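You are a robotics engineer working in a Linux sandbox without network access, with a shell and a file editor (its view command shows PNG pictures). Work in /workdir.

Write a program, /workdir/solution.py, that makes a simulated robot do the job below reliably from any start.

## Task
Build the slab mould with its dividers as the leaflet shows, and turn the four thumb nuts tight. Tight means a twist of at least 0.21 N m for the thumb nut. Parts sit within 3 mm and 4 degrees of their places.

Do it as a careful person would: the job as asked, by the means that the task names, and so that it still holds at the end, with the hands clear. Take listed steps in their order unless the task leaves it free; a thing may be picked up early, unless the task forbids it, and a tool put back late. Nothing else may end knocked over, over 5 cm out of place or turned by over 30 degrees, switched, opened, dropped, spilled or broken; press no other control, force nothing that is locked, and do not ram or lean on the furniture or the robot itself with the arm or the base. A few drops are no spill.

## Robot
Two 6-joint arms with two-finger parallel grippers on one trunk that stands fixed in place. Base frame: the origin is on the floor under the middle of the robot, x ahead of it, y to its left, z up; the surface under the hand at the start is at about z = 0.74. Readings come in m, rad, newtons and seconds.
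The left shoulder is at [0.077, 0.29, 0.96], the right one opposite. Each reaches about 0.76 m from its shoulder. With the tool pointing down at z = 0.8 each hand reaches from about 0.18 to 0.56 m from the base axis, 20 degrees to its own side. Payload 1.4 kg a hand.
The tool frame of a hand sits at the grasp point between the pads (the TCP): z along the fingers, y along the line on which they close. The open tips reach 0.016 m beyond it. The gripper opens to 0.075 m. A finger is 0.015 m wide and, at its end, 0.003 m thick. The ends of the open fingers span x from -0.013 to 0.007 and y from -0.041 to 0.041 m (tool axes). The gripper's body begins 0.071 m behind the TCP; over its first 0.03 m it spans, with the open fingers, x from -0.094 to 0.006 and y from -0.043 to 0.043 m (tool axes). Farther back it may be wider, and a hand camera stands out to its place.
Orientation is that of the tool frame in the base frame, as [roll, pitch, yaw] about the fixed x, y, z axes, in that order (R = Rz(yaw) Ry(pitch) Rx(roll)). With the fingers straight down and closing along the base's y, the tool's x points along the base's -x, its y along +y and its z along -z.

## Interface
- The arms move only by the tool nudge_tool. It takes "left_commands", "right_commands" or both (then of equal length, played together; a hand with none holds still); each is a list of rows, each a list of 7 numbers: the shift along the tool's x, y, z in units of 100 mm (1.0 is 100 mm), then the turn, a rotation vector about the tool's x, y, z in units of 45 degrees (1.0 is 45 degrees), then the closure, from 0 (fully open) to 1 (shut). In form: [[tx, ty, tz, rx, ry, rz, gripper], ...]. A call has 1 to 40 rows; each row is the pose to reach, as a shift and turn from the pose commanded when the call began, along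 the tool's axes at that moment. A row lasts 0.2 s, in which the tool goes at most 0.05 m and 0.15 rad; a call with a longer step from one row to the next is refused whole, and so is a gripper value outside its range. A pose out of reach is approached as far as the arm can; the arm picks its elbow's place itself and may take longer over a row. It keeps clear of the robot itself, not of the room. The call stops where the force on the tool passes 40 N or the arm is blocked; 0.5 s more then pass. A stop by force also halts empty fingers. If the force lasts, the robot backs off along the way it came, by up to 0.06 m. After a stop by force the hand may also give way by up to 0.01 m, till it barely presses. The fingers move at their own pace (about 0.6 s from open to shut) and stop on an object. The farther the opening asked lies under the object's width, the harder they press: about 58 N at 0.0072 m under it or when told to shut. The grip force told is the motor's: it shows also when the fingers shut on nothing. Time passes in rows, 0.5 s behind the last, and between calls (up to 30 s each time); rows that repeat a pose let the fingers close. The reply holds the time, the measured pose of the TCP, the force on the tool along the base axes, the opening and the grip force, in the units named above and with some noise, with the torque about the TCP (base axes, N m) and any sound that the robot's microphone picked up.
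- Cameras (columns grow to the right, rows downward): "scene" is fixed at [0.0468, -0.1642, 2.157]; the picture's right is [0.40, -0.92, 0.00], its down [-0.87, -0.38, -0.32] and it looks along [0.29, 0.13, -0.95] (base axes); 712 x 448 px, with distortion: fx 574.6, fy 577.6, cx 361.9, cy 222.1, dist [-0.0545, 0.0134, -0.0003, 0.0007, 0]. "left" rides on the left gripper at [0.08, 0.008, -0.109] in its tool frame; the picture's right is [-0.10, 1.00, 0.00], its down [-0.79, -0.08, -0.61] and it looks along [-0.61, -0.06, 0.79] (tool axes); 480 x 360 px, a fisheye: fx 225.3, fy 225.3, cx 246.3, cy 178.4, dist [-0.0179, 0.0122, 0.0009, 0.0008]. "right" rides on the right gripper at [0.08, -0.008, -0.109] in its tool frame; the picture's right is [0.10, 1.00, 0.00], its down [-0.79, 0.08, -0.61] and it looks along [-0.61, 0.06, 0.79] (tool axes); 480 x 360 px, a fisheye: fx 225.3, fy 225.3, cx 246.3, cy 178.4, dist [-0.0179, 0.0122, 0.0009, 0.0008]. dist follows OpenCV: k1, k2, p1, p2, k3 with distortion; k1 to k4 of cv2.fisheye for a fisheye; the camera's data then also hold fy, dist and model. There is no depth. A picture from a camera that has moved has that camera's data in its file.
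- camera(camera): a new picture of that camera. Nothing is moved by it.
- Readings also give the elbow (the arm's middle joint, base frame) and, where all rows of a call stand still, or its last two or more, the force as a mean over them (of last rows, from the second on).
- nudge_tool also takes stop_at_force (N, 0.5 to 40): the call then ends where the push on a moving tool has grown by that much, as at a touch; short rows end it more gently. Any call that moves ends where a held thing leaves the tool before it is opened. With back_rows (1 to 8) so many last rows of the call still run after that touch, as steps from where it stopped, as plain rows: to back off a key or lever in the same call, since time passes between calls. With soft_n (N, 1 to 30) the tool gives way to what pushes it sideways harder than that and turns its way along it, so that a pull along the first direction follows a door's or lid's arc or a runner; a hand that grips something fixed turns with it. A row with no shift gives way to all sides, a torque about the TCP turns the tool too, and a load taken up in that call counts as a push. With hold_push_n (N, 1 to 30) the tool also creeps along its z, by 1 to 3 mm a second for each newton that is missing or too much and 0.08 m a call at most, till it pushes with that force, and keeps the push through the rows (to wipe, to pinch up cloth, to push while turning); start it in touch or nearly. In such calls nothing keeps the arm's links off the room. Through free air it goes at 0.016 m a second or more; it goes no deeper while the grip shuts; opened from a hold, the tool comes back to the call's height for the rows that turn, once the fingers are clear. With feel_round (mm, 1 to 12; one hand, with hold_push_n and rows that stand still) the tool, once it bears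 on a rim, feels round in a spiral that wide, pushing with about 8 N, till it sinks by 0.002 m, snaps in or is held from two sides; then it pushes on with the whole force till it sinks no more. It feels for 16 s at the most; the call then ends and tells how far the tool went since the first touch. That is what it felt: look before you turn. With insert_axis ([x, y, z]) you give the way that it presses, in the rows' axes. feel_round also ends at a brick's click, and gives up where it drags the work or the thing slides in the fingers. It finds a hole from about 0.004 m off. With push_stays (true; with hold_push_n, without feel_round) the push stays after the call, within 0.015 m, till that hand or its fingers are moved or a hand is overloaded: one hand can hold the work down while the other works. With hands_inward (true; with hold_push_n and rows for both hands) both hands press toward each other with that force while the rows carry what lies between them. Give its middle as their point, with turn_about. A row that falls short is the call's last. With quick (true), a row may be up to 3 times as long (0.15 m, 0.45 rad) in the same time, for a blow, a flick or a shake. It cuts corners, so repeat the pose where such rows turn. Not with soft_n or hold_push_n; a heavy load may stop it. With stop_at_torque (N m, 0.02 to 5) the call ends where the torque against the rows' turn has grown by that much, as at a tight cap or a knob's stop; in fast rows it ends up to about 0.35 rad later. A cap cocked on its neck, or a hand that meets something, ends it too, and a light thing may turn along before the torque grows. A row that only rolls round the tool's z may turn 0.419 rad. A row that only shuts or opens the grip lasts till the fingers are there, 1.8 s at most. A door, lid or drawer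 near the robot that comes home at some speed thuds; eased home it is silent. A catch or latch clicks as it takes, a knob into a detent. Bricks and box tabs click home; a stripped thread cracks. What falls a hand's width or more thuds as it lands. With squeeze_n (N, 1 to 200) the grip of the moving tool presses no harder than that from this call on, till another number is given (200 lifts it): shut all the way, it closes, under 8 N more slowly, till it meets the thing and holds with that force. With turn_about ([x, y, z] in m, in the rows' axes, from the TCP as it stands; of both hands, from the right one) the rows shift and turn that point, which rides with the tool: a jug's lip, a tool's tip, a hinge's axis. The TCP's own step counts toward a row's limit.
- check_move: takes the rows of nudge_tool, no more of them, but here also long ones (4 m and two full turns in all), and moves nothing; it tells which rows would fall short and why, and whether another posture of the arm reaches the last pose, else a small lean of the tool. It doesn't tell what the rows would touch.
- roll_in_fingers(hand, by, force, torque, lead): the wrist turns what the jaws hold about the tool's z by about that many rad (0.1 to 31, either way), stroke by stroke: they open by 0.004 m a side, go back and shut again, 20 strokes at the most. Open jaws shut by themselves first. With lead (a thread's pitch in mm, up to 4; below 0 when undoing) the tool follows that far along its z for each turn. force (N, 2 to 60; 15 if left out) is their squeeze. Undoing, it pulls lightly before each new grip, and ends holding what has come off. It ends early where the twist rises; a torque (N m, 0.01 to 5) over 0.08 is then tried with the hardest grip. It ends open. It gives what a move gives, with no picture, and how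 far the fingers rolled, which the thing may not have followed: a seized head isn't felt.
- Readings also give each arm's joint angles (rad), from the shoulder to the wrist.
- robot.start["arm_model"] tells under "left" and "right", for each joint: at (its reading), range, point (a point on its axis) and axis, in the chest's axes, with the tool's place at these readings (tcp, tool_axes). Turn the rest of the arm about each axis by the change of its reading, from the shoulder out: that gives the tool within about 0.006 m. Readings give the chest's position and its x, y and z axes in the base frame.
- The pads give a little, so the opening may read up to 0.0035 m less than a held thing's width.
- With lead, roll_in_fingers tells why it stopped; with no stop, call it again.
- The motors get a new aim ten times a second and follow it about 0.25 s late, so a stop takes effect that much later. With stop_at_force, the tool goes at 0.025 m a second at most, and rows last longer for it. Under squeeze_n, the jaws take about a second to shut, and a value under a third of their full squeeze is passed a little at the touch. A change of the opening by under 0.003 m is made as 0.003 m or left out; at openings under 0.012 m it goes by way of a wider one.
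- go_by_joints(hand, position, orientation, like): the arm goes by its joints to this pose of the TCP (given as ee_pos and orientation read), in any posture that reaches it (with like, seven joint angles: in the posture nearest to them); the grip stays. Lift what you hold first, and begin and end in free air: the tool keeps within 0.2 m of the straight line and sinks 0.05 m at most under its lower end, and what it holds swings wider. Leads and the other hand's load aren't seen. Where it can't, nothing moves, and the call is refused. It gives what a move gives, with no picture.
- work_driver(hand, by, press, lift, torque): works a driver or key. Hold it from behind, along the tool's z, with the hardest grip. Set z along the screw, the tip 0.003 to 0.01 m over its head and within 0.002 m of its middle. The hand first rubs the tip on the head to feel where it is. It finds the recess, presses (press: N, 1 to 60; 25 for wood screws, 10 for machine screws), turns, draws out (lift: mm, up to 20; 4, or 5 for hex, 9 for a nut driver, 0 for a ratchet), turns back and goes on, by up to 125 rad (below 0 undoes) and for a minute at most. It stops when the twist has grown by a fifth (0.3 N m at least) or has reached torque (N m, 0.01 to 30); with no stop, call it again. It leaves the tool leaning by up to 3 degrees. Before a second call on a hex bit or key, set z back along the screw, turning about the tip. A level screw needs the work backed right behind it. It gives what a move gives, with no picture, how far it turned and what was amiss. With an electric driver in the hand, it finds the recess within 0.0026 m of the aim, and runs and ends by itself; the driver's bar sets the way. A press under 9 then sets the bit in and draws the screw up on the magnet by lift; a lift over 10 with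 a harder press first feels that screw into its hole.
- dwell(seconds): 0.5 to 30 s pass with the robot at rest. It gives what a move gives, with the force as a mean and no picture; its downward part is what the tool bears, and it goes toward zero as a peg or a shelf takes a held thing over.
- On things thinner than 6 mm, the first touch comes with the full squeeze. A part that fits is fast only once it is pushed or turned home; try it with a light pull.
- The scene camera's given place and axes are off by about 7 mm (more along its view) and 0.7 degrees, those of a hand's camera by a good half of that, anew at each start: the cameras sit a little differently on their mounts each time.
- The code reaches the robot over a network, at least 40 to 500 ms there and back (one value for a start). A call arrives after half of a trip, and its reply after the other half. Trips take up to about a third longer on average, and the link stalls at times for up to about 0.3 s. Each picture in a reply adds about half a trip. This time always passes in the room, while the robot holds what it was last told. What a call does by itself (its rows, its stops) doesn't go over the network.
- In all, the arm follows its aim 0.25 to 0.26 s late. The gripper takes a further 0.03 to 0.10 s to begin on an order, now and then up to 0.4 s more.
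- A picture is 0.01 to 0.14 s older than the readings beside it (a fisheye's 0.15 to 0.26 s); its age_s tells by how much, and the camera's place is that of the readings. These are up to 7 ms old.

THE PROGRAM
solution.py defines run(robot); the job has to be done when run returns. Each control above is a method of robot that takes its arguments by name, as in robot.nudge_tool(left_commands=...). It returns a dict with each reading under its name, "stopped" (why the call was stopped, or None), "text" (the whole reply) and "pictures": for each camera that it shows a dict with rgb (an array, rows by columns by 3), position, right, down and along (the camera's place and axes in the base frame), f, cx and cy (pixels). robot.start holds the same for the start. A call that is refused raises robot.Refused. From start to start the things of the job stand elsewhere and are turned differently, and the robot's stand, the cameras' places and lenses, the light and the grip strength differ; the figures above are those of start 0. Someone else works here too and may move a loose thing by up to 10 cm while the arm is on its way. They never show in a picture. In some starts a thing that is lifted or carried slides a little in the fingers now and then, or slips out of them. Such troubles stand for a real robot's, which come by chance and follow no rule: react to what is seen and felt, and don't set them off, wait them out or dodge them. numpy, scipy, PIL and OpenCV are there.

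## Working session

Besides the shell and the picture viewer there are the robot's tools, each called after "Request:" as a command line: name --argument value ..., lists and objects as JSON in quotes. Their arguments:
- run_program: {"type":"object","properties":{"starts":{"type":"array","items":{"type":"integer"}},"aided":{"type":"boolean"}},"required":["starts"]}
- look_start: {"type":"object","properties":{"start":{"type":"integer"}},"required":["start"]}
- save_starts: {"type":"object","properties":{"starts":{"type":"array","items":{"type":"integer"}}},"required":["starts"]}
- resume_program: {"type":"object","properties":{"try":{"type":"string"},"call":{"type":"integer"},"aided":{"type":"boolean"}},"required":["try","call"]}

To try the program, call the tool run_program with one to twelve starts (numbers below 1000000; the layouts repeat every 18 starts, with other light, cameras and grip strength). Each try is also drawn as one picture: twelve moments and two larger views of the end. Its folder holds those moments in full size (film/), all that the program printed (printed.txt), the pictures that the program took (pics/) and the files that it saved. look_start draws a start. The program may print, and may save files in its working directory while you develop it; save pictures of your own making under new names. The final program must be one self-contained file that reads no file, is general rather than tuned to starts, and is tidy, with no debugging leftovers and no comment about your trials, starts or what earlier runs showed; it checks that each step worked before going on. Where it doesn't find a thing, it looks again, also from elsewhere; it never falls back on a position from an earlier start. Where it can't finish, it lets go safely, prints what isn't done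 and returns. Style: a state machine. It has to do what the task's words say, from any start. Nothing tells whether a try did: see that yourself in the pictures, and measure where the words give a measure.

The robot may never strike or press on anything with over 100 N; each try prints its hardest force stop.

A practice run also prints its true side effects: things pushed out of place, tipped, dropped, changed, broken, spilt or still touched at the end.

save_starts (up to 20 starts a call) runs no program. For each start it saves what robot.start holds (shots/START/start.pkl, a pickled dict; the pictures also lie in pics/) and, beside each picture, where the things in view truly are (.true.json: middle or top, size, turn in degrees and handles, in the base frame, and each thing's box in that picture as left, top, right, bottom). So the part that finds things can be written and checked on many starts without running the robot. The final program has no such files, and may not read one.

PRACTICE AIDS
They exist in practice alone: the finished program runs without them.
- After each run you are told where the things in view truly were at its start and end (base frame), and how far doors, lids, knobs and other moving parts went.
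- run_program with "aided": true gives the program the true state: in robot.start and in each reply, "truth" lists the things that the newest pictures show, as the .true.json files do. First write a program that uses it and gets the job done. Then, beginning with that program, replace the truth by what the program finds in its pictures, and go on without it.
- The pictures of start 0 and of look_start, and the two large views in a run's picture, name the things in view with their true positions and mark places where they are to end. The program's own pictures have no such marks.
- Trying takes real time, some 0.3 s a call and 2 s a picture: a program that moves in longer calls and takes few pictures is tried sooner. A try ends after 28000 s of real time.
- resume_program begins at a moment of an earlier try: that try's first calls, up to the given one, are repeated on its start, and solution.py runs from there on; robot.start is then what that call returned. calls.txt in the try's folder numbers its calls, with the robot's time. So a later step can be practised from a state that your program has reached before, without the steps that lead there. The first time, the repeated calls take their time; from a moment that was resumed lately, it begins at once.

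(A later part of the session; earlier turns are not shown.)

```bash
cd /workdir && cat src/g_plan.py
```

```text
# ---------------------------------------------------------------- choosing grasps, places and viewpoints

LIFT = 0.042
HAND_OVER_LIFT = 0.07
LEEWAY = 0.05
# How high over its seat a part meets the rest of the mould, and how high it is brought in.
ENTRY = {END_WALL: 0.073, SIDE_WALL: 0.045, LONG_DIVIDER: 0.045, SHORT_DIVIDER: 0.045, BAR: 0.028, NUT: 0.016}
HOVER = {shape: 0.085 if shape is SIDE_WALL else height + 0.02 for shape, height in ENTRY.items()}
STEADY = (END_WALL, SIDE_WALL, BAR, NUT)
NUT_OPENING = 0.042
RACK_SHIFT, RACK_TURN = 0.042, 24.5 * DEG

# In the thing's frame: the tool as the open hand reaches for it and once the pads have squared it up, and the
# way from which the hand comes. The span is the thing's width between the pads.
Hold = collections.namedtuple("Hold", "awkward reach hold way span opening")
Grasp = collections.namedtuple("Grasp", Hold._fields + ("cost", "arm", "thing", "place"))


def cost_of(grasp):
    return grasp.cost if grasp else 40


def thickness(shape):
    return 0.028 if shape is NUT else shape.size[1]


def turns(shape):
    """The turns about the upright that leave a part the same."""
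    return spin(Z, np.arange(0, 360, {NUT: 20, END_WALL: 360}.get(shape, 180)) * DEG)


def pinch(yaw, along, tips, tilt):
    """Tool poses that straddle a long thing, with the fingertips at a height."""
    height = tips + 0.016 * np.cos(tilt) + 0.0055 * np.abs(np.sin(tilt))
    return planar(0, 0, height, yaw) @ slide(X, along - 0.006 * np.sin(tilt)) @ spin(Y, -tilt) @ DOWN


def awkwardness(along, tilt):
    return (along / 0.04) ** 2 + ((tilt - 5 * DEG) / (30 * DEG)) ** 2


@functools.cache
def upright_holds(shape):
    """Ways to take a thing from its top."""
    is_round = shape in (NUT, STUD)
    yaw, along, tilt, lean = grid(np.arange(0, 360, 20 if is_round else 180) * DEG,
                                  [0.0] if is_round else np.linspace(-1, 1, 21) * (shape.high[0] - 0.014),
                                  np.arange(-25, 51, 5) * DEG, np.arange(-40, 41, 8) * DEG if shape is END_WALL else [0.0])
    tips = {NUT: 4, BAR: 2.5, STUD: 66}.get(shape, 22) * MM
    hold, span = pinch(yaw, along, tips, tilt), np.full(len(yaw), thickness(shape))
    reach = slide(Z, tips + 0.011) @ spin(X, lean) @ slide(Z, -tips - 0.011) @ hold
    return Hold(awkwardness(along, tilt) + np.abs(lean) / (6 * DEG), reach, hold, np.tile(Z, (len(yaw), 1)), span,
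                span + 0.022 + 0.025 * np.abs(np.sin(lean)))


def end_holds(shape):
    """Ways to take a thing from its top that leave room for the other hand."""
    holds = upright_holds(shape)
    reach = apply(holds.hold, [-0.02, 0, -0.08])[:, 0]
    return holds._replace(awkward=holds.awkward / 4 + 3 - 30 * np.minimum(np.abs(reach), 0.1))


@functools.cache
def any_holds(shape):
    """Ways to take a part from any side."""
    if shape is NUT:
        yaw, tilt = grid(np.arange(0, 360, 15) * DEG, np.arange(0, 360, 15) * DEG)
        hold, span = planar(0, 0, 0.011, yaw) @ spin(Y, tilt) @ slide(Z, 0.011) @ DOWN, np.full(len(yaw), thickness(NUT))
        return Hold(0 * yaw, hold, hold, -hold[:, :3, 2], span, span + 0.022)
    alongs = np.array([0, -10, 10, -36, 36, -44, 44, -80, 80]) * MM
    quarter, yaw, along, tilt, depth = grid(np.arange(4), [0, np.pi], alongs[np.abs(alongs) < shape.high[0] - 0.014],
                                            np.arange(-20, 51, 10) * DEG, np.array([3.3, 7, 11, 20]) * MM)
    side, span = frame(shape.middle) @ spin(X, quarter * np.pi / 2), shape.size[1 + quarter % 2]
    hold = side @ pinch(yaw, along, shape.size[2 - quarter % 2] / 2 - depth, tilt)
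    return Hold(awkwardness(along, tilt) + 4 - 200 * depth, hold, hold, side[:, :3, 2], span, span + 0.022)


@contextlib.contextmanager
def supposing(node, T):
    before, node.T = node.T, T
    try:
        yield
    finally:
        node.T = before


class Planner(Finder):
    """Chooses how to hold things, where to put them and from where to look at them."""

    def __init__(self, robot):
        super().__init__(robot)
        self.restlessness = 0.0

    def loose(self, shape):
        """The parts of a kind that are not on the base, the nearest first."""
        parts = [thing for thing in self.things if thing.shape is shape and thing.parent is not self.base]
        return sorted(parts, key=lambda thing: thing.world()[0, 3])

    def empty_seats(self, shape):
        placed = [thing.T[:3, 3] for thing in self.things if thing.shape is shape and thing.parent is self.base]
        return [seat for seat in SEATS[shape] if all(norm((seat[:3, 3] - at)[:2]) > 0.01 for at in placed)]

    def stands(self, thing):
        return thing.T[2, 3] < TABLE + 0.003 and tilt_of(thing.T) < 5 * DEG

    def ease(self, arm, poses, lift=LIFT, way=Z):
        """The leeway at tool poses and on the way to them."""
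        return np.minimum(leeway(arm.posture(poses)), leeway(arm.posture(slide(way, lift) @ poses)))

    def elbow_room(self, arm, pose, openings, ignore, lift=LIFT, way=Z, astray=0.0):
        """The least room that the hand has as it comes to the pose and shuts, if it goes so far astray."""
        poses = slide(way, np.linspace(0, lift, 3)) @ pose
        if astray:
            poses = np.concatenate([slide(axis, astray) @ poses[:2] for axis in (X, -X, Y, -Y)])
        return self.room(arm, arm.posture(poses), openings, ignore, laden=False, shy=False).min()

    def clearance(self, thing, poses, ignore=()):
        """How far the thing, with what it carries, would stand from all else at each of the poses."""
        family = self.family(thing)
        points = np.vstack([apply(inv(thing.world()) @ node.world(), node.shape.filling(0.015)) for node in family])
        others = [body for body in self.things + self.obstacles[1:] if body not in family and body not in ignore]
        return gaps(apply(poses, points), others).min(-1)

    # ------------------------------------------------------------ grasps

    def choose_grasp(self, thing, places, lift=LIFT, arms=None, extra=0.0, holds=upright_holds):
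        """The handiest grasp that takes the thing to one of the places, or None; each place may cost extra."""
        holds, T = holds(thing.shape), thing.world()
        ways, options = holds.way @ T[:3, :3].T, []
        for arm in arms or self.arms:
            start = self.ease(arm, T @ holds.reach, LIFT, ways)
            some = np.flatnonzero((start > LEEWAY) & (ways[:, 2] > 0.4))
            some = some[np.argsort(holds.awkward[some])[:max(40000 // len(places), 200)]]
            if len(some):
                ease = np.minimum(start[some], self.ease(arm, places[:, None] @ holds.hold[some], lift))
                cost = holds.awkward[some] + 4 * (1 - ways[some, 2]) + 0.25 / np.clip(ease, LEEWAY, 0.8) + np.reshape(extra, (-1, 1))
                cost += self.random.uniform(0, self.restlessness, len(some))
                cost[ease < LEEWAY] = np.inf
                options += [(cost[p, g], arm, some[g], p) for g in range(len(some))
                            for p in np.argsort(cost[:, g])[:8] if cost[p, g] < np.inf]
        ignore = [thing, self.base] if thing.shape is STUD else [thing]

        @functools.cache
        def can_take(arm, g, astray):
            return self.elbow_room(arm, T @ holds.reach[g], (holds.span[g], holds.opening[g]), ignore, LIFT, ways[g], astray) > 0

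        @functools.cache
        def can_place(arm, g, p, astray):
            return self.elbow_room(arm, places[p] @ holds.hold[g], holds.span[g] + np.array([0, 0.013]), ignore, lift, Z, astray) > 0

        best = None
        for cost, arm, g, p in sorted(options, key=lambda option: option[0]):
            if best and cost > best.cost or can_take.cache_info().misses + can_place.cache_info().misses > (120 if best else 700):
                break
            if can_take(arm, g, 0) and can_place(arm, g, p, 0):
                cost += 2.5 * (not can_take(arm, g, 0.004)) + 1.5 * (not can_place(arm, g, p, 0.002))
                if not best or cost < best.cost:
                    best = Grasp(*(values[g] for values in holds), cost, arm, thing, places[p])
        return best

    def seat_poses(self, shape):
        return np.concatenate([self.base.world() @ seat @ turns(shape) for seat in self.empty_seats(shape)])

    def grasp_for_seat(self, thing):
        return self.choose_grasp(thing, self.seat_poses(thing.shape), HOVER[thing.shape])

    def pair_off(self, parts):
        """Shares the empty seats out among parts of one kind; returns a grasp for each, or None where there is none."""
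        shape = parts[0].shape
        grasps = [[self.choose_grasp(part, self.base.world() @ seat @ turns(shape), HOVER[shape])
                   for seat in self.empty_seats(shape)] for part in parts]
        pairs = linear_sum_assignment([[cost_of(grasp) ** 2 for grasp in row] for row in grasps])
        return [grasps[part][seat] for part, seat in zip(*pairs)]

    def choose_place(self, arm, places, lift=LIFT, favourite=None):
        """The handiest of the places for the part that the arm holds, or None."""
        tools = places @ inv(arm.held.T)
        ease, openings = self.ease(arm, tools, lift), (arm.span, arm.span + 0.008)
        liking = ease + (0 if favourite is None else norm((places - favourite)[:, :3, 3]) < 0.01)
        return next((places[i] for i in np.argsort(-liking)[:40]
                     if ease[i] > 0 and self.elbow_room(arm, tools[i], openings, [], lift) > -0.002), None)

    def spots(self, thing, margin):
        """Poses at which the thing could stand free on the table, or on the base's plate."""
        low, high = self.patch
        x, y, yaw = self.random.uniform((*low, -np.pi), (*high, np.pi), (4000, 3)).T
        poses = planar(x, y, TABLE, yaw)
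        feet = apply(poses, thing.shape.filling(1))
        on_table = np.all((feet[..., :2] > low) & (feet[..., :2] < high), (1, 2))
        on_plate = np.all(np.abs(apply(inv(self.base.world()), feet)[..., :2]) < BASE.high[:2], (1, 2))
        poses[:, 2, 3] += on_plate * PLATE * MM
        poses, on_plate = poses[on_table], on_plate[on_table]
        return poses[self.clearance(thing, raised(poses, on_plate * 1.1 * margin)) > margin]

    def grasp_for_regrasp(self, thing):
        """A grasp that sets the thing down where it can be taken afresh for a seat."""
        holds, spots = upright_holds(thing.shape), self.spots(thing, 0.02)
        hold = holds.hold[holds.awkward < 0.5]
        seats = self.seat_poses(thing.shape)
        ease = np.max([np.minimum(self.ease(arm, spots[:, None] @ hold),
                                  self.ease(arm, seats[:, None] @ hold, HOVER[thing.shape]).max(0)).max(1) for arm in self.arms], 0)
        spots = spots[ease > 0.12][:100]
        while len(spots):
            grasp = self.choose_grasp(thing, spots, extra=2 * norm(spots[:, :3, 3] - thing.world()[:3, 3]))
            if grasp is None:
                break
            with supposing(thing, grasp.place):
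                onward = self.grasp_for_seat(thing)
            if cost_of(onward) < 4:
                return grasp
            spots = spots[norm(twist(inv(grasp.place) @ spots) * [20, 20, 20, 1, 1, 1]) > 0.7]
        return None

    def grasp_for_hand_over(self, thing):
        """A grasp that just lifts the thing, however it lies."""
        lifted = raised(thing.world(), 0.06)[None]
        options = [self.choose_grasp(thing, lifted, 0.01, holds=holds) for holds in (end_holds, any_holds)]
        return min(options, key=cost_of)

    def choose_hand_over(self, giver, seats):
        """A grasp by which the other hand takes the held part by its top, with the part's place in the air, or None."""
        part, taker, holds = giver.held, self.other(giver), upright_holds(giver.held.shape)
        some = np.flatnonzero((holds.awkward < 6) & (holds.opening == holds.opening.min()))
        hand = np.vstack([finger_points(side, holds.span[0], holds.opening.min()) for side in (-1, 1)] + LIMB_POINTS[:4])
        gap = gaps(apply(part.world() @ holds.hold[some], hand), giver.standing(giver.q)[:5]).min(1)
        some, gap = some[gap > 0.004], gap[gap > 0.004]
        x, y, z, yaw, pitch, roll = self.random.uniform((0.28, -0.15, 0.9, -np.pi, -0.5, -2), (0.45, 0.15, 1.0, np.pi, 0.5, 2), (20000, 6)).T
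        places = planar(x, y, z, yaw) @ spin(Y, pitch) @ spin(X, roll)
        giving = self.ease(giver, places @ inv(part.T), 0.05, -(places @ inv(part.T))[:, :3, 2])
        places, giving = places[giving > 0.15][:400], giving[giving > 0.15][:400]
        if not len(some) or not len(places):
            return None
        ease = np.minimum(self.ease(taker, places[:, None] @ holds.hold[some], HAND_OVER_LIFT, places[:, None, :3, 2]), giving[:, None])
        onward = self.ease(taker, seats[:, None] @ holds.hold[some], HOVER[part.shape]).max(0)
        cost = holds.awkward[some] + 0.04 / np.minimum(gap, 0.025) + 0.6 / np.clip(ease, 0.01, 0.5) + 0.3 / np.clip(onward, 0.03, 0.3)
        for p, g in zip(*np.unravel_index(np.argsort(cost, None)[:150], cost.shape)):
            q = giver.posture(places[p] @ inv(part.T))
            way = taker.posture(places[p] @ slide(Z, np.array([0, HAND_OVER_LIFT])) @ holds.hold[some[g]])
            rooms = [self.room(arm, postures, [WIDEST], [part], shy=False).min() for arm, postures in ((giver, q), (taker, way))]
            apart = min(gaps(taker.cloud(way), giver.standing(q)[5:-1]).min(), gaps(giver.cloud([q]), taker.standing(way[0])[5:]).min())
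            if ease[p, g] > 0.1 and min(rooms) > 0.02 and apart > 0.02:
                return Grasp(*(values[some[g]] for values in holds), cost[p, g], taker, part, places[p])
        return None

    # ------------------------------------------------------------ bringing things within reach

    def base_goal(self):
        """Where the base has to stand for both arms to reach all of the mould, or None if it stands well."""
        def strain(poses):
            studs = apply(poses, np.pad(STUDS, ((0, 0), (0, 1))) * MM)
            far = np.array([norm((studs - arm.root[:3, 3])[..., :2]) for arm in self.arms])
            return np.maximum(far.min(0).max(-1), 0.47) + 0.25 * np.maximum(far.max((0, -1)), 0.62)

        T = self.base.world()
        x, y, turn = grid(np.arange(-0.16, 0.001, 0.005), np.arange(-0.08, 0.081, 0.01), np.linspace(0, 1, 3))
        goals = planar(T[0, 3] + x, T[1, 3] + y, TABLE, yaw_of(T) - turn * wrap(yaw_of(T) - np.pi / 2, np.pi))
        goals = goals[apply(goals, BASE.filling(1))[..., 0].min(1) > self.patch[0][0] - 0.018]
        cost = strain(goals) + 0.1 * norm(goals[:, :3, 3] - T[:3, 3])
        for i in np.argsort(cost):
            if cost[i] > strain(T) - 0.012:
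                break
            if self.way_is_free(self.base, goals[i]):
                return goals[i]
        return None

    def way_is_free(self, thing, goal):
        """Whether the thing can slide to the goal without meeting anything but nuts."""
        room = self.clearance(thing, between(thing.world(), goal, np.linspace(0, 1, 7)), self.loose(NUT))
        return room.min() > min(room[0] - 0.002, 0.012) and room[-1] > 0.014

    def rack_goal(self, rack):
        """A place near by from which all of the rack's load can be taken to the mould, or None if it stands well."""
        def ease(poses):
            least = []
            for part in parts:
                holds = upright_holds(part.shape)
                tools = (poses @ part.T)[:, None] @ holds.reach[holds.awkward < 3][::3]
                least.append(np.max([self.ease(arm, tools).max(1) for arm in self.arms], 0))
            return np.minimum(np.min(least, 0), 0.3)

        def bother(pose):
            with supposing(rack, pose):
                kinds = [list(kind) for _, kind in itertools.groupby(parts, lambda part: part.shape)]
                return max(cost_of(grasp) for kind in kinds for grasp in self.pair_off(kind)) - 15 * ease(pose[None])[0]

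        T, parts, first = rack.world(), self.members(rack), self.first_places[rack]
        best = (bother(T) - 2, None)
        x, y, turn = grid(np.arange(-0.04, 0.001, 0.008), np.arange(-0.03, 0.031, 0.01), np.arange(-24, 25, 4) * DEG)
        goals = planar(T[0, 3] + x, T[1, 3] + y, TABLE, yaw_of(T) + turn)
        near = (norm((goals - first)[:, :2, 3]) < RACK_SHIFT) & (np.abs(wrap(yaw_of(goals) - yaw_of(first))) < RACK_TURN)
        goals = goals[near][np.argsort((np.hypot(x, y) + 0.1 * np.abs(turn))[near] - ease(goals[near]))]
        for goal in itertools.islice((goal for goal in goals if self.way_is_free(rack, goal)), 0, 24, 3):
            if best[0] < 0:
                break
            best = min(best, (bother(goal), goal), key=lambda option: option[0])
        return best[1]

    def choose_handles(self, thing, goal):
        """Grasps by which to slide the thing to the goal: the base by its two near studs, a rack by one of its parts."""
        def grasp(handle, arms=None):
            return self.choose_grasp(handle, (goal @ inv(thing.T) @ handle.world())[None], arms=arms)

        if thing is self.base:
            studs = sorted((Node(frame((x * MM, y * MM, 0)), thing, STUD) for x, y in STUDS), key=lambda stud: stud.world()[0, 3])
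            grasps = [grasp(stud, [arm]) for stud, arm in zip(sorted(studs[:2], key=lambda stud: -stud.world()[1, 3]), self.arms)]
            return grasps if all(grasps) else []
        parts = sorted(self.members(thing), key=lambda part: part.world()[0, 3])
        return list(itertools.islice(filter(None, map(grasp, parts)), 1))

    def nuts_in_way(self, thing, goal):
        way = [Node(T @ inv(thing.world()) @ node.world(), shape=node.shape)
               for T in between(thing.world(), goal, np.linspace(0, 1, 6)) for node in self.family(thing)]
        return [nut for nut in self.loose(NUT) if gaps(nut.world()[:3, 3], way) < 0.026], way

    def grasp_for_parking(self, nut, way):
        spots = self.spots(nut, 0.022)
        spots = spots[(gaps(spots[:, :3, 3], way) > 0.04) & (spots[:, 2, 3] < TABLE + MM)]
        spots = spots[np.max([self.ease(arm, raised(spots, 0.02) @ DOWN) for arm in self.arms], 0) > 0.2][:150]
        return self.choose_grasp(nut, spots, extra=2 * norm(spots[:, :3, 3] - nut.world()[:3, 3])) if len(spots) else None

    def swings(self, bar):
        """Ways to swing one end of the bar nearer, as (end, motions): the handier the grasp afterwards, the earlier."""
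        T, options = bar.world() @ spin(Z, np.pi * (bar.T[0, 1] < 0)), []
        for end in (-1, 1):
            pivot, cost = T @ slide(X, -0.11 * end), 30
            for angle in np.arange(44, 7, -6) * DEG:
                swing = pivot @ spin(Z, np.linspace(0, -end * angle, 5)) @ inv(pivot)
                if self.clearance(bar, swing[2:] @ T).min() > 0.003:
                    with supposing(bar, swing[-1] @ T):
                        grasp = self.grasp_for_seat(bar)
                    cost = grasp.cost + 5 * angle if grasp else max(cost, 15) + 1
                    options.append((cost, end, swing))
        return T, [option[1:] for option in sorted(options, key=lambda option: option[0])]

    def choose_hook(self, bar):
        """(arm, tool poses, the bar's new pose) to swing one end of a far bar nearer with a fingertip behind it."""
        along, aside, pitch, righting, roll = grid(np.arange(0.05, 0.101, 0.0125), np.arange(-40, 41, 10) * DEG,
                                                   np.arange(15, 56, 5) * DEG, [0, 15 * DEG], np.arange(-105, 106, 15) * DEG)
        awkward = ((aside / 0.5) ** 2 + (pitch / 0.7) ** 2 + ((aside - roll) % np.pi - np.pi / 2) ** 2
                   + ((along - 0.08) / 0.03) ** 2)
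        hands = spin(Y, np.outer(np.linspace(0, 1, 5), righting) - pitch) @ DOWN @ spin(Z, roll) @ slide(Z, -0.016)
        T, swings = self.swings(bar)
        for (end, swing), arm in itertools.product(swings, self.arms):
            tools = swing[:, None] @ T @ planar(end * along, 0.015, 0.0055, np.pi / 2 + aside) @ hands
            ease = self.ease(arm, tools[::2], 0.03).min(0)
            some = np.flatnonzero(ease > LEEWAY)
            for i in some[np.argsort(awkward[some] + 0.1 / np.minimum(ease[some], 0.4))[:100]]:
                if self.room(arm, arm.posture(tools[:, i]), [0], [bar], shy=False).min() > -0.0005:
                    return arm, inv(bar.world()) @ tools[:, i], swing[-1] @ bar.world()
        return None

    def choose_strokes(self, nut):
        """An arm and tool poses round the nut, in the base's frame, in the order of a stroke that tightens it."""
        yaws, best = np.arange(144) * -5 * DEG, (0, None, None)
        for arm, tilt in itertools.product(self.arms, np.arange(0, 41, 8) * DEG):
            poses = frame(nut.T[:3, 3] * [1, 1, 0]) @ pinch(yaws, 0.0, (NUT_SEAT + 5) * MM, tilt)
            tools = self.base.world() @ poses
            good = self.ease(arm, tools, 0.004) > 0.06
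            good[good] = self.room(arm, arm.posture(tools[good]), (thickness(NUT), NUT_OPENING), [nut], laden=False, shy=False) > 0
            for usable, run in itertools.groupby(range(len(yaws)), good.__getitem__):
                run = list(run)
                worth = usable * len(run) * (1 - tilt)
                if worth > best[0] and len(run) > 6:
                    best = (worth, arm, poses[run])
        if best[1] is None:
            raise Trouble("no hand can turn the thumb nut")
        return best[1:]

    # ------------------------------------------------------------ viewpoints

    def viewpoint(self, arm, points, busy=(), facing=None, nearest=0.15):
        """A posture from which the camera sees the points, clear of the other arm at its busy postures."""
        other = self.other(arm)
        round_about, steep, far, right, up, roll = self.random.uniform(
            (-np.pi, 0.2, nearest, -0.5, 0.1, -np.pi), (np.pi, 1.15, nearest + 0.3, 0.5, 0.55, np.pi), (8000, 6)).T
        cameras = (frame(points.mean(0)) @ spin(Z, round_about) @ spin(Y, steep) @ slide(Z, far) @ DOWN
                   @ spin(Z, roll) @ spin(Y, right) @ spin(X, -up))
        q = np.vstack([arm.aimed(), arm.posture(cameras @ inv(arm.camera.T))])
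        q = q[(leeway(q) > 0.1) | (np.arange(len(q)) == 0)]
        cameras = arm.frames(q)[:, 6] @ arm.camera.T
        pixels = arm.lens.project(apply(inv(cameras), points))
        across, down = np.moveaxis(pixels - arm.lens.centre, -1, 0)
        sight = points - cameras[:, None, :3, 3]
        worth = arm.lens.inside(pixels, 22) * (np.abs(across) > 45 + 1.2 * down) / np.maximum(norm(sight), nearest)
        if facing is not None:
            worth = worth * (0.4 + np.minimum(np.abs(unit(sight) @ facing), 0.6))
        worth = worth * (0.8 + 0.2 * np.exp(-3 * norm(q - arm.aimed())))[:, None] * np.exp(-0.08 * norm(q - arm.aimed()))[:, None]
        limbs = [limb for posture in (busy if len(busy) else [other.q]) for limb in other.standing(posture)]
        bodies = [thing for thing in self.things if thing is not other.held] + limbs
        best = (0, None)
        for i in np.argsort(-worth.sum(1))[:500]:
            if worth[i].sum() <= best[0]:
                break
            if gaps(arm.cloud([q[i]]), limbs).min() > 0.04:
                score = worth[i] @ (first_hit(cameras[i, :3, 3], points, bodies)[0] > 0.96)
                if score > best[0] and self.room(arm, q[i], [arm.opening], shy=False) > 0.02:
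                    best = (score, q[i])
        if best[1] is None:
            raise Trouble("there is no place to look from")
        note("viewpoint", arm.hand, round(best[0] / len(points), 2), best[1].round(2))  #dbg
        return best[1]
```

```bash
cd /workdir && cat src/h_hand.py
```

```text
# ---------------------------------------------------------------- handling parts

# Where each hand looks from at first: place, yaw, pitch and opening.
SURVEY = [(0.36, 0.10, 0.99, -10, 20, WIDEST), (0.48, 0.27, 0.97, 0, 30, 0.04), (0.32, 0.33, 0.99, 0, 0, 0.0)]
IN_HAND = sigma((2, 0.2, 2), (0.3, 1.5, 0.3))
CREEP = sigma((1, 0.03, 1), (0.05, 0.7, 0.05))
SET_DOWN = sigma((3, 3, 0.3), (0.2, 0.2, 2))
IN_SEAT = sigma((1, 1, 2), (1, 1, 0.5))
SEATED = 0.0028
DIP = 0.007
AMPLE_TORQUE = 0.45


def between_pads(T):
    """The tool pose that a grasp asks for, in the tool's frame, once the pads have squared the part up."""
    for _ in range(3):
        T = frame(turn=np.cross(T[:3, 1], Y)) @ T
    return slide(Y, -T[1, 3]) @ T


def upright(T, level):
    return planar(T[0, 3], T[1, 3], level, yaw_of(T))


class Handler(Planner):
    """Takes things, watches them in the hand and sets them in their places."""

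    # ------------------------------------------------------------ looking for things

    def survey_views(self):
        views = []
        for arm in self.arms:
            for x, y, z, yaw, pitch, opening in SURVEY:
                pose = planar(x, y * arm.side, z, yaw * arm.side * DEG) @ spin(Y, -pitch * DEG) @ DOWN
                pose = pose @ untwist(self.random.uniform(-1, 1, 6) * sigma(20, 10) * min(self.restlessness, 1))
                arm.opening = 0 if arm.held else opening
                self.travel(arm, within_limits(arm.posture(pose)))
                views.append(self.kept(self.photograph(arm, gauge=arm.opening > 0)))
        return views + [self.kept(self.photograph())]

    def face(self, arm, points, **options):
        """Takes an empty hand to where its camera sees the points."""
        arm.opening = 0
        self.travel(arm, self.viewpoint(arm, points, **options))

    def search(self, thing):
        """Finds a thing that has moved or fallen: round its last place first, then all over the table."""
        last, family, anyhow = thing.world(), self.family(thing), thing.shape in SEATS
        points = apply(upright(last, TABLE), np.stack(grid([-0.1, 0, 0.1], [-0.1, 0, 0.1], [0.03]), 1))
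        views = []
        for arm in self.arms:
            if not arm.held:
                self.face(arm, points, nearest=0.22)
                views.append(self.photograph(arm))
                self.observe(views[-1:], skip=family)
                self.kept(views[-1])
                self.travel(arm, self.home(arm))
        if not self.locate(thing, views + [self.kept(self.photograph())], around(thing, 0.27), anyhow):
            views += self.survey_views()
            self.observe(views, within=3, skip=family)
            if not self.locate(thing, views, WORK_AREA, anyhow):
                raise Trouble(f"the {thing.shape.name} is not in sight")

    def search_in_hand(self, arm):
        """Finds how a part has slid between the pads."""
        part, other = arm.held, self.other(arm)
        self.face(other, apply(part.world(), part.shape.filling(1)), facing=arm.T[:3, 1])
        views = [self.photograph(each) for each in self.arms]
        x, z, turn = grid(np.linspace(-0.02, 0.02, 11), np.linspace(-0.02, 0.02, 11), np.linspace(-60, 60, 31) * DEG)
        poses = slide(X, x) @ slide(Z, z) @ spin(Y, turn) @ part.T
        known = [thing for thing in self.things if thing is not part]
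        merit = sum(Clues(view, part.shape, known).merit(arm.T @ poses) for view in views)
        if not self.try_places(part, views, [(T, as_seen_from(T, 2 * IN_HAND)) for T in poses[np.argsort(-merit)[:4]]], 1):
            raise Trouble(f"the {part.shape.name} is not seen in the hand")

    def doubt(self, thing, times):
        """Allows for the thing to have shifted a little."""
        whole = thing.chain()[-1]
        if whole in self.arms:
            self.belief.loosen(thing, times * as_seen_from(thing.T, CREEP))
        else:
            self.belief.loosen(whole, times * self.lying_doubt(whole))
        if whole.shape in RACK_LOADS:
            self.belief.loosen(thing, IN_RACK)

    def behold(self, things, arms, times=1):
        """Looks at things, and searches wider for those that are not quite where they were."""
        views = [self.photograph(arm) for arm in arms]
        for reaches in (NEAR_SEARCH, WIDE_SEARCH):
            for thing in things:
                self.doubt(thing, times)
            seen = self.observe(views, reaches=reaches)
            if set(seen) & set(self.family(self.base)):
                seen += [thing for thing in things if self.base in thing.chain()]
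            seen += [arm.held for arm in self.arms if arm.held and arm.held.shape is NUT]
            things, times = [thing for thing in things if thing not in seen], 6
            if not things:
                return
        self.missing += things
        raise Trouble(f"the {things[0].shape.name} is not where it was")

    # ------------------------------------------------------------ taking and letting go

    def come_down(self, arm, thing, pose, opening, lift=LIFT, way=Z):
        """Brings the hand to a pose in the thing's frame, looking at the thing as it comes."""
        def short_by(distance):
            return thing.world() @ slide(way, distance) @ pose

        arm.opening = opening
        self.travel(arm, arm.posture(short_by(lift)))
        for distance in (0.62 * lift, 0):
            self.behold([thing], [arm])
            if self.straight(arm, short_by(distance), stride=0.01, stop_at_force=GUARD_FORCE):
                raise Trouble("the hand has met something")
        if not self.settle(arm, short_by(0), 1.5 * MM, 2):
            raise Trouble("the hand has met something")

    def shut_on(self, grasps, squeeze=200):
        self.grip([grasp.arm for grasp in grasps], 0, squeeze)
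        note("gripped", [round(grasp.arm.width / MM, 1) for grasp in grasps])  #dbg
        for grasp in grasps:
            if not -min(3.6 * MM, grasp.span / 2) < grasp.arm.width - grasp.span < 3 * MM:
                raise Trouble(f"the {grasp.thing.shape.name} is not between the fingers")

    def take_hold(self, grasp):
        """Shuts the hand on a part; a thin one that lies flat is felt for and held gently."""
        arm, thing = grasp.arm, grasp.thing
        by_edges = grasp.span > 0.04
        if by_edges:
            self.straight(arm, thing.world() @ slide(grasp.way, -0.002) @ grasp.reach, stride=0.002, stop_at_force=6)
        self.shut_on([grasp], 30 if by_edges else 200)
        thing.T = between_pads(inv(arm.T) @ thing.world() @ grasp.reach) @ inv(grasp.hold)
        thing.parent, arm.held, arm.span = arm, thing, arm.width
        self.belief.loosen(thing, as_seen_from(thing.T, IN_HAND), keep=0)

    def pick_up(self, grasp):
        arm, thing = grasp.arm, grasp.thing
        self.make_way(arm, *(thing.world() @ slide(grasp.way, [0, LIFT]) @ grasp.reach))
        self.come_down(arm, thing, grasp.reach, grasp.opening, LIFT, grasp.way)
        self.take_hold(grasp)
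        self.rise(arm, 0.07)
        self.behold([thing], [arm])

    def hand_over(self, grasp):
        taker, giver, part = grasp.arm, self.other(grasp.arm), grasp.thing
        self.travel(taker, self.home(taker))
        self.travel(giver, giver.posture(grasp.place @ inv(part.T)))
        self.come_down(taker, part, grasp.reach, grasp.opening, HAND_OVER_LIFT)
        self.take_hold(grasp)
        giver.held = None
        self.grip([giver], giver.span + 0.02)
        self.rise(giver, 0.06, -giver.T[:3, 2])
        self.travel(giver, self.home(giver))
        self.behold([part], [taker], 2)

    def bring(self, arm, pose, tolerance=0.7 * MM, tries=3):
        """Brings the held part to a pose; returns whether its way was free."""
        return self.settle(arm, pose @ inv(arm.held.T), tolerance, tries)

    def lower(self, arm, pose, force=14, stride=0.005, turn=0.04):
        """Takes the held part toward a pose till it meets resistance; returns how far above that it has stayed."""
        self.straight(arm, pose @ inv(arm.held.T), stride=stride, turn=turn, stop_at_force=force)
        return self.misfit(arm.held, pose)[:, 2].mean()

    def misfit(self, part, pose):
        """How far the part's corners lie from where they would at the pose."""
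        corners = np.array([[0, 0, 0.011]]) if part.shape is NUT else part.shape.filling(1)
        return apply(part.world(), corners) - apply(pose, corners)

    def let_go(self, arm, parent, lift=LIFT):
        part = arm.held
        self.relax([arm])
        part.attach(parent)
        arm.held = None
        self.grip([arm], arm.span + 0.014)
        self.rise(arm, lift)

    def set_down(self, arm, place):
        """Stands the held part on the table or on the plate."""
        part = arm.held
        self.make_way(arm, place @ inv(part.T))
        self.travel(arm, arm.posture(raised(place, 0.03) @ inv(part.T)))
        self.behold([part], [arm])
        self.bring(arm, raised(place, 0.008), 1.5 * MM, 2)
        self.lower(arm, raised(place, -0.002), force=8)
        self.let_go(arm, None)
        part.T = upright(part.T, place[2, 3])
        self.belief.loosen(part, SET_DOWN, keep=0)
        self.behold([part], [arm])

    # ------------------------------------------------------------ bringing things within reach

    def drag(self, thing, grasps, goal):
        """Slides a thing over the table by its handles."""
        first, arms = grasps[0], [grasp.arm for grasp in grasps]
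        self.make_way(first.arm, first.thing.world() @ first.reach, first.place @ first.hold)
        for grasp in grasps:
            self.come_down(grasp.arm, grasp.thing, grasp.reach, grasp.opening)
        self.shut_on(grasps)
        holds = {arm: inv(thing.T) @ arm.T for arm in arms}
        for _ in range(2):
            self.follow({arm: self.line(arm, goal @ holds[arm]) for arm in arms}, stride=0.008, turn=0.03)
            note("dragged", [(arm.lag() / MM).round(1) for arm in arms], [self.reply[arm.hand + "_wrist_force"] for arm in arms])  #dbg
        self.relax(arms)
        thing.T = upright(between(*(arm.T @ inv(holds[arm]) for arm in (arms[0], arms[-1])), 0.5), TABLE)
        if thing.shape in RACK_LOADS:
            self.belief.loosen(first.thing, 3 * IN_RACK)
        self.grip(arms, first.opening)
        self.follow({arm: self.line(arm, raised(arm.T, LIFT)) for arm in arms}, stride=0.02)
        self.behold([first.thing], arms, 4)

    def hook(self, bar, arm, sweep, outcome):
        self.make_way(arm, *(bar.world() @ sweep), raised(bar.world() @ sweep[-1], 0.04))
        self.come_down(arm, bar, sweep[0], 0, 0.03)
        self.straight(arm, *(bar.world() @ sweep[1:]), stride=0.008, turn=0.04)
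        self.rise(arm, 0.04)
        bar.T = outcome
        self.missing.append(bar)

    # ------------------------------------------------------------ building

    def insert(self, arm, seat, end):
        """Lowers the held part into its seat, with the other hand's camera looking on; returns whether it went in."""
        part, other = arm.held, self.other(arm)
        shape, entry = part.shape, ENTRY[part.shape]

        def over(height, shift=0.0, dip=0.0):
            return self.base.world() @ seat @ frame((shift * end, 0, height), (0, end * dip / shape.high[0], 0))

        tools, cameras = np.array([over(HOVER[shape]), over(entry), over(0)]) @ inv(part.T), [arm]
        if shape is NUT:
            self.make_way(arm, *tools)
        self.travel(arm, arm.posture(tools[0]))
        if shape is not NUT:
            self.face(other, apply(over(entry + 0.008), shape.filling(1)), busy=arm.posture(tools), facing=over(0)[:3, 1])
            cameras.append(other)
        self.behold([part, self.base], cameras)
        self.bring(arm, over(entry + 0.01), tries=2)
        self.behold([part], cameras)
        if shape in (END_WALL, BAR, NUT):
            entered = self.thread(arm, over, entry)
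        else:
            entered = self.slot(arm, over, entry, cameras)
        if entered and shape is not NUT:
            entered = self.press_home(arm, over(0), cameras)
        if entered:
            self.let_go(arm, self.base, 0.012 if shape is NUT else LIFT)
        else:
            self.relax([arm])
            self.rise(arm, over(HOVER[shape])[2, 3] - part.world()[2, 3])
        return entered

    def thread(self, arm, over, entry):
        """Starts a part with holes on its studs."""
        self.bring(arm, over(entry + 0.002), 1 * MM)
        short = self.lower(arm, over(entry - 0.009), force=9, stride=0.002)
        note("threaded", round(short / MM, 1), (twist(inv(over(entry - 0.009)) @ arm.held.world()) / sigma(1, 1)).round(1), (arm.lag() / MM).round(1), self.reply[arm.hand + "_wrist_force"])  #dbg
        return short < 0.005

    def slot(self, arm, over, entry, cameras):
        """Starts a wall or divider: one end dips in and is pushed against its stop, which lets the other end follow."""
        self.bring(arm, over(entry + DIP + 0.002, -0.002, DIP))
        if self.lower(arm, over(entry - 0.001, -0.002, DIP), force=9, stride=0.003) > 0.005:
            return False
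        self.bring(arm, over(entry - 0.001, 0.003, DIP))
        note("pushed", (twist(inv(over(entry - 0.001, 0, DIP)) @ arm.held.world()) / sigma(1, 1)).round(1), (arm.lag() / MM).round(1), self.reply[arm.hand + "_wrist_force"])  #dbg
        self.lower(arm, over(entry - 0.01, 0.0015), force=9, stride=0.002, turn=0.015)
        self.behold([arm.held], cameras, 3)
        note("slotted", (twist(inv(over(entry - 0.01)) @ arm.held.world()) / sigma(1, 1)).round(1), (arm.lag() / MM).round(1), self.reply[arm.hand + "_wrist_force"])  #dbg
        return self.misfit(arm.held, over(0))[:, 2].max() < entry - 0.003

    def press_home(self, arm, pose, cameras):
        """Lowers a part that has been started all the way; where it sticks, the hand eases off and looks."""
        for _ in range(3):
            self.relax([arm])
            short = self.lower(arm, raised(pose, -0.002)) - 0.002
            note("lowered", round(short / MM, 1), (twist(inv(pose) @ arm.held.world()) / sigma(1, 1)).round(1), (arm.lag() / MM).round(1), self.reply[arm.hand + "_wrist_force"])  #dbg
            if short > 0.0015:
                self.behold([arm.held], cameras, 3)
            if self.misfit(arm.held, pose)[:, 2].max() < SEATED:
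                return True
        return False

    # ------------------------------------------------------------ the thumb nuts

    def twist_felt(self, arm):
        return self.reply[arm.hand + "_ft_torque"][2]

    def reach_for_nut(self, nut):
        """Brings an open hand round a nut on its stud; returns the arm and the postures of a stroke."""
        arm, stroke = self.choose_strokes(nut)
        arm.opening = NUT_OPENING
        if norm(arm.T[:2, 3] - nut.world()[:2, 3]) < 0.02:
            self.rise(arm, 0.02)
        self.make_way(arm, *(self.base.world() @ stroke[::6]))
        self.come_down(arm, nut, inv(nut.T) @ stroke[0], NUT_OPENING, 0.025)
        return arm, self.base.world() @ stroke

    def roll(self, arm, poses, **options):
        return self.follow({arm: arm.posture(poses)}, stride=0.02, turn=0.36, quick=True, **options)

    def grip_nut(self, arm, nut, squeeze):
        self.grip([arm], 0, squeeze)
        if abs(arm.width - thickness(NUT)) > 4 * MM:
            self.missing.append(nut)
            raise Trouble("the thumb nut is not between the fingers")

    def screw_down(self, nut):
        """Runs the nut down with a light grip, then tightens it with a firm one; returns the twist that it took."""
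        arm, stroke = self.reach_for_nut(nut)
        turned = 0
        while turned < 9 * 2 * np.pi:
            self.grip_nut(arm, nut, 14)
            cut = self.roll(arm, raised(stroke, -1.5 * MM), stop_at_torque=0.12)
            reached = np.argmin(norm(arm.posture(stroke) - arm.q))
            turned += reached * 5 * DEG
            felt = self.twist_felt(arm)
            note("stroke", round(turned / 2 / np.pi, 2), cut and "cut", felt, ((arm.aimed() - arm.q) * 1e3).round())  #dbg
            self.grip([arm], NUT_OPENING)
            self.roll(arm, stroke[reached::-1])
            if cut or felt > 0.15:
                felt = self.tighten(arm, nut, stroke)
                if felt >= AMPLE_TORQUE:
                    self.rise(arm, 0.03)
                    return felt
        raise Trouble("the thumb nut does not get tight")

    def tighten(self, arm, nut, stroke):
        """Turns on in small steps until the twist is ample; returns the twist felt."""
        first = max(len(stroke) // 2 - 6, 0)
        self.roll(arm, stroke[:first + 1])
        self.grip_nut(arm, nut, 200)
        angle = felt = 0
        while felt < AMPLE_TORQUE and angle < min(60, 5 * len(stroke[first + 1:])) * DEG:
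            angle += (4 if felt < 0.2 else 2) * DEG
            self.follow({arm: arm.posture(between(stroke[first], stroke[first + 1], angle / (5 * DEG)))[None]}, stride=0.01, rest=3)
            felt = self.twist_felt(arm)
            note("  tighten", round(angle / DEG, 1), felt, ((arm.aimed() - arm.q) * 1e3).round(), round(yaw_of(arm.T) / DEG, 1), self.reply[arm.hand + "_wrist_force"])  #dbg
        self.relax([arm])
        self.grip([arm], NUT_OPENING)
        if felt < AMPLE_TORQUE:
            self.roll(arm, stroke[first::-1])
        return felt
```

```bash
cd /workdir && cat src/i_job.py; cat t15.py dry.sh fake.py
```

```text
# ---------------------------------------------------------------- the job as a state machine

MOST_TROUBLES = 12
MOST_PICKS = 10


class Job(Handler):
    """Each state is a method that does one step, checks it and names the next state."""

    def __init__(self, robot):
        super().__init__(robot)
        self.state, self.troubles, self.picks = "survey", 0, 0
        self.grasp = self.spot = self.seat = self.goal = self.part = None
        self.to_arrange, self.twists = [], {}

    def work(self):
        while self.state:
            checkpoint(self)  #dbg
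            try:
                self.state = getattr(self, self.state)()
            except (Trouble, self.robot.Refused, ValueError, np.linalg.LinAlgError) as trouble:
                note("TROUBLE", self.state, trouble, "" if isinstance(trouble, Trouble) else __import__("traceback").format_exc())  #dbg
                print(f"{self.state}: {trouble}")
                self.troubles += 1
                self.restlessness = 0.5 * (self.troubles - 1)
                if self.state in ("give_up", "withdraw"):
                    self.state = "report"
                else:
                    self.state = "recover" if self.troubles <= MOST_TROUBLES else "give_up"

    def advanced(self):
        self.troubles = self.picks = self.restlessness = 0

    def due(self):
        """The kind of part that the leaflet asks for next."""
        return None if self.to_arrange else next((shape for shape in SEATS if self.empty_seats(shape)), None)

    def strays(self):
        """Parts that have fallen over or lie on top of something."""
        return [thing for thing in self.things if thing.shape in SEATS and thing.parent is None and not self.stands(thing)]

    def slack_nuts(self):
        return [nut for nut in self.things if nut.shape is NUT and nut.parent is self.base and nut not in self.twists]

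    # ------------------------------------------------------------ the states

    def survey(self):
        self.take_stock(self.survey_views())
        self.to_arrange = [thing for thing in self.things if thing is self.base or thing.shape in RACK_LOADS]
        self.advanced()
        return "choose"

    def choose(self):
        if self.missing:
            return "find"
        if self.holder():
            return "carry"
        if self.strays():
            return "plan"
        if self.to_arrange:
            return "arrange"
        if self.slack_nuts():
            return "screw"
        return "plan" if self.due() else "withdraw"

    def find(self):
        """Looks for a thing that is not where it was."""
        thing = self.missing[0]
        if thing.parent in self.arms:
            self.search_in_hand(thing.parent)
        elif thing.parent and thing.shape in SEATS and self.is_alone_missing(thing):
            thing.attach(None)
            self.twists.pop(thing, None)
            self.search(thing)
        else:
            thing = thing.chain()[-1]
            self.search(thing)
        self.missing = [node for node in self.missing if thing not in node.chain()]
        if thing.parent is None and thing.shape in SEATS:
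            self.adopt(thing)
        return "choose"

    def is_alone_missing(self, part):
        """Whether the base or rack that carried the part is still seen in its place."""
        arm = min((arm for arm in self.arms if not arm.held), key=lambda arm: norm(arm.root[:3, 3] - part.world()[:3, 3]))
        self.face(arm, apply(part.parent.world(), part.parent.shape.filling(1)), nearest=0.2)
        self.doubt(part, 1)
        seen = self.look(arm)
        return part not in seen and bool(set(seen) & set(self.family(part.parent)))

    def adopt(self, part):
        """Notes a part that has been found in one of its seats as seated."""
        for seat in self.empty_seats(part.shape):
            for pose in self.base.world() @ seat @ turns(part.shape):
                if np.all(np.abs(self.misfit(part, pose)) < [0.004, 0.004, 0.008 if part.shape is NUT else SEATED]):
                    part.attach(self.base)
                    self.belief.loosen(part, IN_SEAT, keep=0)

    def arrange(self):
        """Draws the base and then the racks within reach, putting nuts aside that lie in the way."""
        thing = self.to_arrange[0]
        if self.goal is None:
            self.goal = self.base_goal() if thing is self.base else self.rack_goal(thing)
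        if self.goal is not None:
            note("goal", thing.shape.name, thing.T[:2, 3].round(3), round(yaw_of(thing.T) / DEG), self.goal[:2, 3].round(3), round(yaw_of(self.goal) / DEG))  #dbg
            nuts, way = self.nuts_in_way(thing, self.goal)
            if nuts:
                self.grasp = self.grasp_for_parking(nuts[0], way)
                if self.grasp is None:
                    raise Trouble("there is no place to put a thumb nut aside")
                self.spot = self.grasp.place
                return "pick"
            grasps = self.choose_handles(thing, self.goal)
            if grasps:
                self.drag(thing, grasps, self.goal)
                self.advanced()
        self.goal = None
        self.to_arrange.pop(0)
        return "choose"

    def plan(self):
        """Chooses the next part and how to get it: straight to its seat, or else by a detour."""
        parts = self.strays()[:1] or self.loose(self.due())
        part, shape = parts[0], parts[0].shape
        direct = detour = None
        if shape is self.due():
            direct = min(self.pair_off([part] if shape in (END_WALL, BAR) else parts), key=cost_of)
        if cost_of(direct) > (7 if shape in (END_WALL, BAR) else 12):
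            self.goal = self.choose_hook(part) if shape is BAR and self.stands(part) else None
            if self.goal:
                return "fetch"
            if shape in STEADY and tilt_of(part.world()) < 20 * DEG:
                detour = self.grasp_for_regrasp(part) if shape is self.due() else self.grasp_for_parking(part, [self.base])
        self.grasp = detour or direct or self.grasp_for_hand_over(part)
        self.spot = detour.place if detour else None
        if self.grasp is None:
            self.missing.append(part)
            self.to_arrange += part.chain()[1:]
            raise Trouble(f"no hand can take the {shape.name}")
        return "pick"

    def fetch(self):
        self.hook(self.loose(BAR)[0], *self.goal)
        self.goal = None
        return self.count_pick("choose")

    def count_pick(self, following):
        self.picks += 1
        return following if self.picks <= MOST_PICKS else "give_up"

    def pick(self):
        g = self.grasp  #dbg
        note("grasp", g.thing.shape.name, g.thing.world()[:3, 3].round(3), g.arm.hand, "cost", round(g.cost, 1), "along", round(g.hold[0, 3] / MM), "tilt", round(180 - tilt_of(g.hold) / DEG), "lean", round(norm(twist(inv(g.hold) @ g.reach)[3:]) / DEG), "to", g.place[:3, 3].round(3), self.spot is None)  #dbg
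        self.pick_up(self.grasp)
        return self.count_pick("carry")

    def carry(self):
        """Decides where the held part goes: to the spot planned for it, to a seat, or to the other hand."""
        arm = self.holder()
        part, shape = arm.held, arm.held.shape
        if self.spot is not None and self.choose_place(arm, self.spot[None], 0.03) is not None:
            return "put_down"
        is_due = shape is self.due()
        places = self.seat_poses(shape) if is_due else self.spots(part, 0.03)
        place = self.choose_place(arm, places, HOVER[shape], self.grasp.place)
        if place is not None and is_due:
            self.seat, self.spot = inv(self.base.world()) @ place, None
            return "fit"
        if place is None and shape in STEADY:
            place = self.choose_place(arm, self.spots(part, 0.03), 0.03)
        self.spot = place
        if place is not None:
            return "put_down"
        grasp = self.choose_hand_over(arm, places[:40])
        if grasp is None:
            raise Trouble(f"the {shape.name} is held awkwardly")
        self.grasp = grasp
        return "pass_on"

    def put_down(self):
        self.set_down(self.holder(), self.spot)
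        self.spot = None
        return "choose"

    def pass_on(self):
        g = self.grasp  #dbg
        note("hand-over", g.arm.hand, "cost", round(g.cost, 1), (twist(g.place) / sigma(1, 1)).round(), "along", round(g.hold[0, 3] / MM), "tilt", round(180 - tilt_of(g.hold) / DEG))  #dbg
        self.hand_over(self.grasp)
        return self.count_pick("carry")

    def fit(self):
        arm = self.holder()
        self.part = arm.held
        if not any(self.insert(arm, self.seat, end) for end in (1, -1, 1)):
            if self.part.shape in STEADY:
                self.spot = self.choose_place(arm, self.spots(self.part, 0.03), 0.03)
            raise Trouble(f"the {self.part.shape.name} does not go in")
        return "check"

    def check(self):
        """Looks whether the part sits in its seat."""
        part, is_nut = self.part, self.part.shape is NUT
        part.T = raised(self.seat, (THREAD_START - NUT_SEAT) * MM * is_nut)
        self.belief.loosen(part, IN_SEAT, keep=0)
        seen = self.look(*self.arms)
        note("checked", part.shape.name, part in seen, (twist(inv(self.seat) @ part.T) / sigma(1, 1)).round(1))  #dbg
        if not is_nut and (part not in seen or self.misfit(part, self.base.world() @ self.seat)[:, 2].max() > SEATED):
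            part.attach(None)
            self.missing.insert(0, part)
            raise Trouble(f"the {part.shape.name} is not seen in its seat")
        self.advanced()
        return "choose"

    def screw(self):
        nut = self.slack_nuts()[0]
        self.twists[nut] = self.screw_down(nut)
        nut.T = upright(nut.T, NUT_SEAT * MM)
        self.belief.loosen(nut, IN_SEAT)
        self.advanced()
        return "choose"

    def recover(self):
        """Gets the hands into free air."""
        for arm in self.arms:
            if arm.has_lost():
                part, arm.held = arm.held, None
                part.parent, part.T = None, upright(part.world(), TABLE)
                self.missing.insert(0, part)
                self.spot = None
                self.rise(arm, 0.03)
        self.relax(self.arms)
        for arm in self.arms:
            if not arm.held and arm.opening < arm.width - 2 * MM:
                self.grip([arm], min(arm.width + 0.013, WIDEST))
            if arm.T[2, 3] < TABLE + 0.15:
                self.rise(arm, TABLE + 0.15 - arm.T[2, 3])
        self.goal = None
        return "choose" if self.patch else "survey"

    def give_up(self):
        """Lays down what is held."""
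        self.recover()
        arm = self.holder()
        if arm:
            part = arm.held
            place = self.choose_place(arm, self.spots(part, 0.04), 0.03)
            if place is not None:
                self.travel(arm, arm.posture(raised(place, 0.03) @ inv(part.T)))
            drop = apply(part.world(), part.shape.filling(1))[:, 2].min() - TABLE
            self.lower(arm, raised(part.world(), -drop), force=8)
            self.let_go(arm, None)
        return "withdraw"

    def withdraw(self):
        for arm in self.arms:
            self.travel(arm, self.home(arm))
        return "report"

    def report(self):
        if not self.patch:
            print("Not done: the kit was not found, and nothing is built.")
            return None
        undone = [f"{len(self.empty_seats(shape))} x {shape.name} not fitted" for shape in SEATS if self.empty_seats(shape)]
        if len(self.twists) < len(STUDS):
            undone.append(f"{len(STUDS) - len(self.twists)} x thumb nut not tight")
        print("Not done: " + ", ".join(undone) if undone else "The mould is built and its four thumb nuts are tight.")
        return None


def run(robot):
    Job(robot).work()
# offline dry run of the planner on true layouts
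from fake import *
LOG[0]=open('/dev/null','w')
def dry(n):
    st=fake(n,Job); st.first_places={t:t.world() for t in st.things}
    c=np.vstack([apply(t.world(),t.shape.filling(1)) for t in st.things])[:,:2]; st.patch=c.min(0),c.max(0)
    x,y=max((t.T[0,3],t.T[1,3]) for t in st.things if t.shape is BAR)
    st.obstacles=FURNITURE+[Node(frame((x+0.028,y,TABLE),(0,12*DEG,0)),shape=Shape('leaflet',boxes=[(0,99,-225,225,0,330)]))]
    st.to_arrange=[st.base]+[t for t in st.things if t.shape in RACK_LOADS]
    out=[]; ims=[paint(canvas(),sorted(st.things,key=lambda t:t.world()[2,3]))]; slow=0
    def drag(thing,grasps,goal):
        out.append(f'drag {thing.shape.name} {((goal-thing.T)[:2,3]/MM).round()} {wrap(yaw_of(goal)-yaw_of(thing.T))/DEG:.0f} c{max(g.cost for g in grasps):.0f}'); thing.T=goal
    st.drag=drag; state='choose'
    try:
      for k in range(140):
        t0=time.time()
        if state in('choose','arrange','plan'):
            if state=='plan' and not st.loose(st.due()): out.append('(no more '+st.due().name+')'); break
            state=getattr(st,state)()
            if not st.to_arrange and len(ims)==1: ims.append(paint(canvas(),sorted(st.things,key=lambda t:t.world()[2,3])))
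        elif state=='pick':
            g=st.grasp; lean=norm(twist(inv(g.hold)@g.reach)[3:])/DEG
            direct=st.spot is None and abs(g.place[2,3]-g.thing.world()[2,3]-0.06)>1e-4
            if not direct or g.cost>3.5: out.append(f"{'stage ' if st.spot is not None else '' if direct else 'HANDOVER '}{g.thing.shape.name[:5]} {g.cost:.1f}"+(f' lean{lean:.0f}' if lean>1 else ''))
            if st.spot is None and not direct: g=g._replace(place=st.seat_poses(g.thing.shape)[0])
            g.thing.parent,g.thing.T=(None,g.place) if st.spot is not None else (st.base,inv(st.base.world())@g.place); state='choose'; st.spot=None
        elif state=='fetch':
            b=st.loose(BAR)[0]; a,sw,o=st.goal; out.append(f'hook {a.hand[0]} {wrap(yaw_of(o)-yaw_of(b.T))/DEG:.0f} p{180-tilt_of(sw[0])/DEG:.0f}'); b.T=o; out[-1]+=f' @{o[:2,3].round(3)}'; ims.append(paint(canvas(),sorted(st.things,key=lambda t:t.world()[2,3]))); st.goal=None; state='choose'
        elif state=='screw':
            nut=st.slack_nuts()[0]; a,s=st.choose_strokes(nut); st.twists[nut]=1
            out.append(f'{len(s)*5}/{180-tilt_of(s[0])/DEG:.0f}'); state='choose'
        else: break
        slow=max(slow,time.time()-t0)
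    except Trouble as e: out.append(f'TROUBLE {e}')
    print(n,f'[{slow:.0f}s]',state,' | '.join(out),flush=True); cv2.imwrite(f'v/dry{n}.png',mont(ims,3))
for n in map(int,sys.argv[1:]): dry(n)
export OMP_NUM_THREADS=1 OPENBLAS_NUM_THREADS=1; (python3 t15.py 0 1 2 3 4 5 6 7 8 > v/d0.txt 2>&1 & python3 t15.py 9 10 11 12 13 14 15 16 17 > v/d1.txt 2>&1; wait); tail -n 12 v/d0.txt v/d1.txt
from dev import *
from lay import true_things,canvas,paint,px
class FakeRobot:
    def __init__(s,n): s.start=pickle.load(open(f'/workdir/shots/{n}/start.pkl','rb'))
def fake(n,cls=None):
    st=(cls or Handler)(FakeRobot(n)); th=true_things(n)
    st.base=[t for t in th if t.shape is BASE][0]
    for rack,loads in RACK_LOADS.items():
        parts=[t for t in th if t.shape in [s for s,_ in loads]]
        c=np.mean([t.T[:3,3] for t in parts],0); yaw=yaw_of(parts[0].T)
        if len(parts)<4: print('rack incomplete',n)
        r=Node(planar(c[0],c[1],TABLE,yaw),None,rack); th.append(r)
        for t in parts: t.attach(r)
    st.things=th
    for a in st.arms: a.q=st.home(a); a.aim=forward(a.root,a.q)[6]; a.T=a.frames(a.q)[6]
    return st
```

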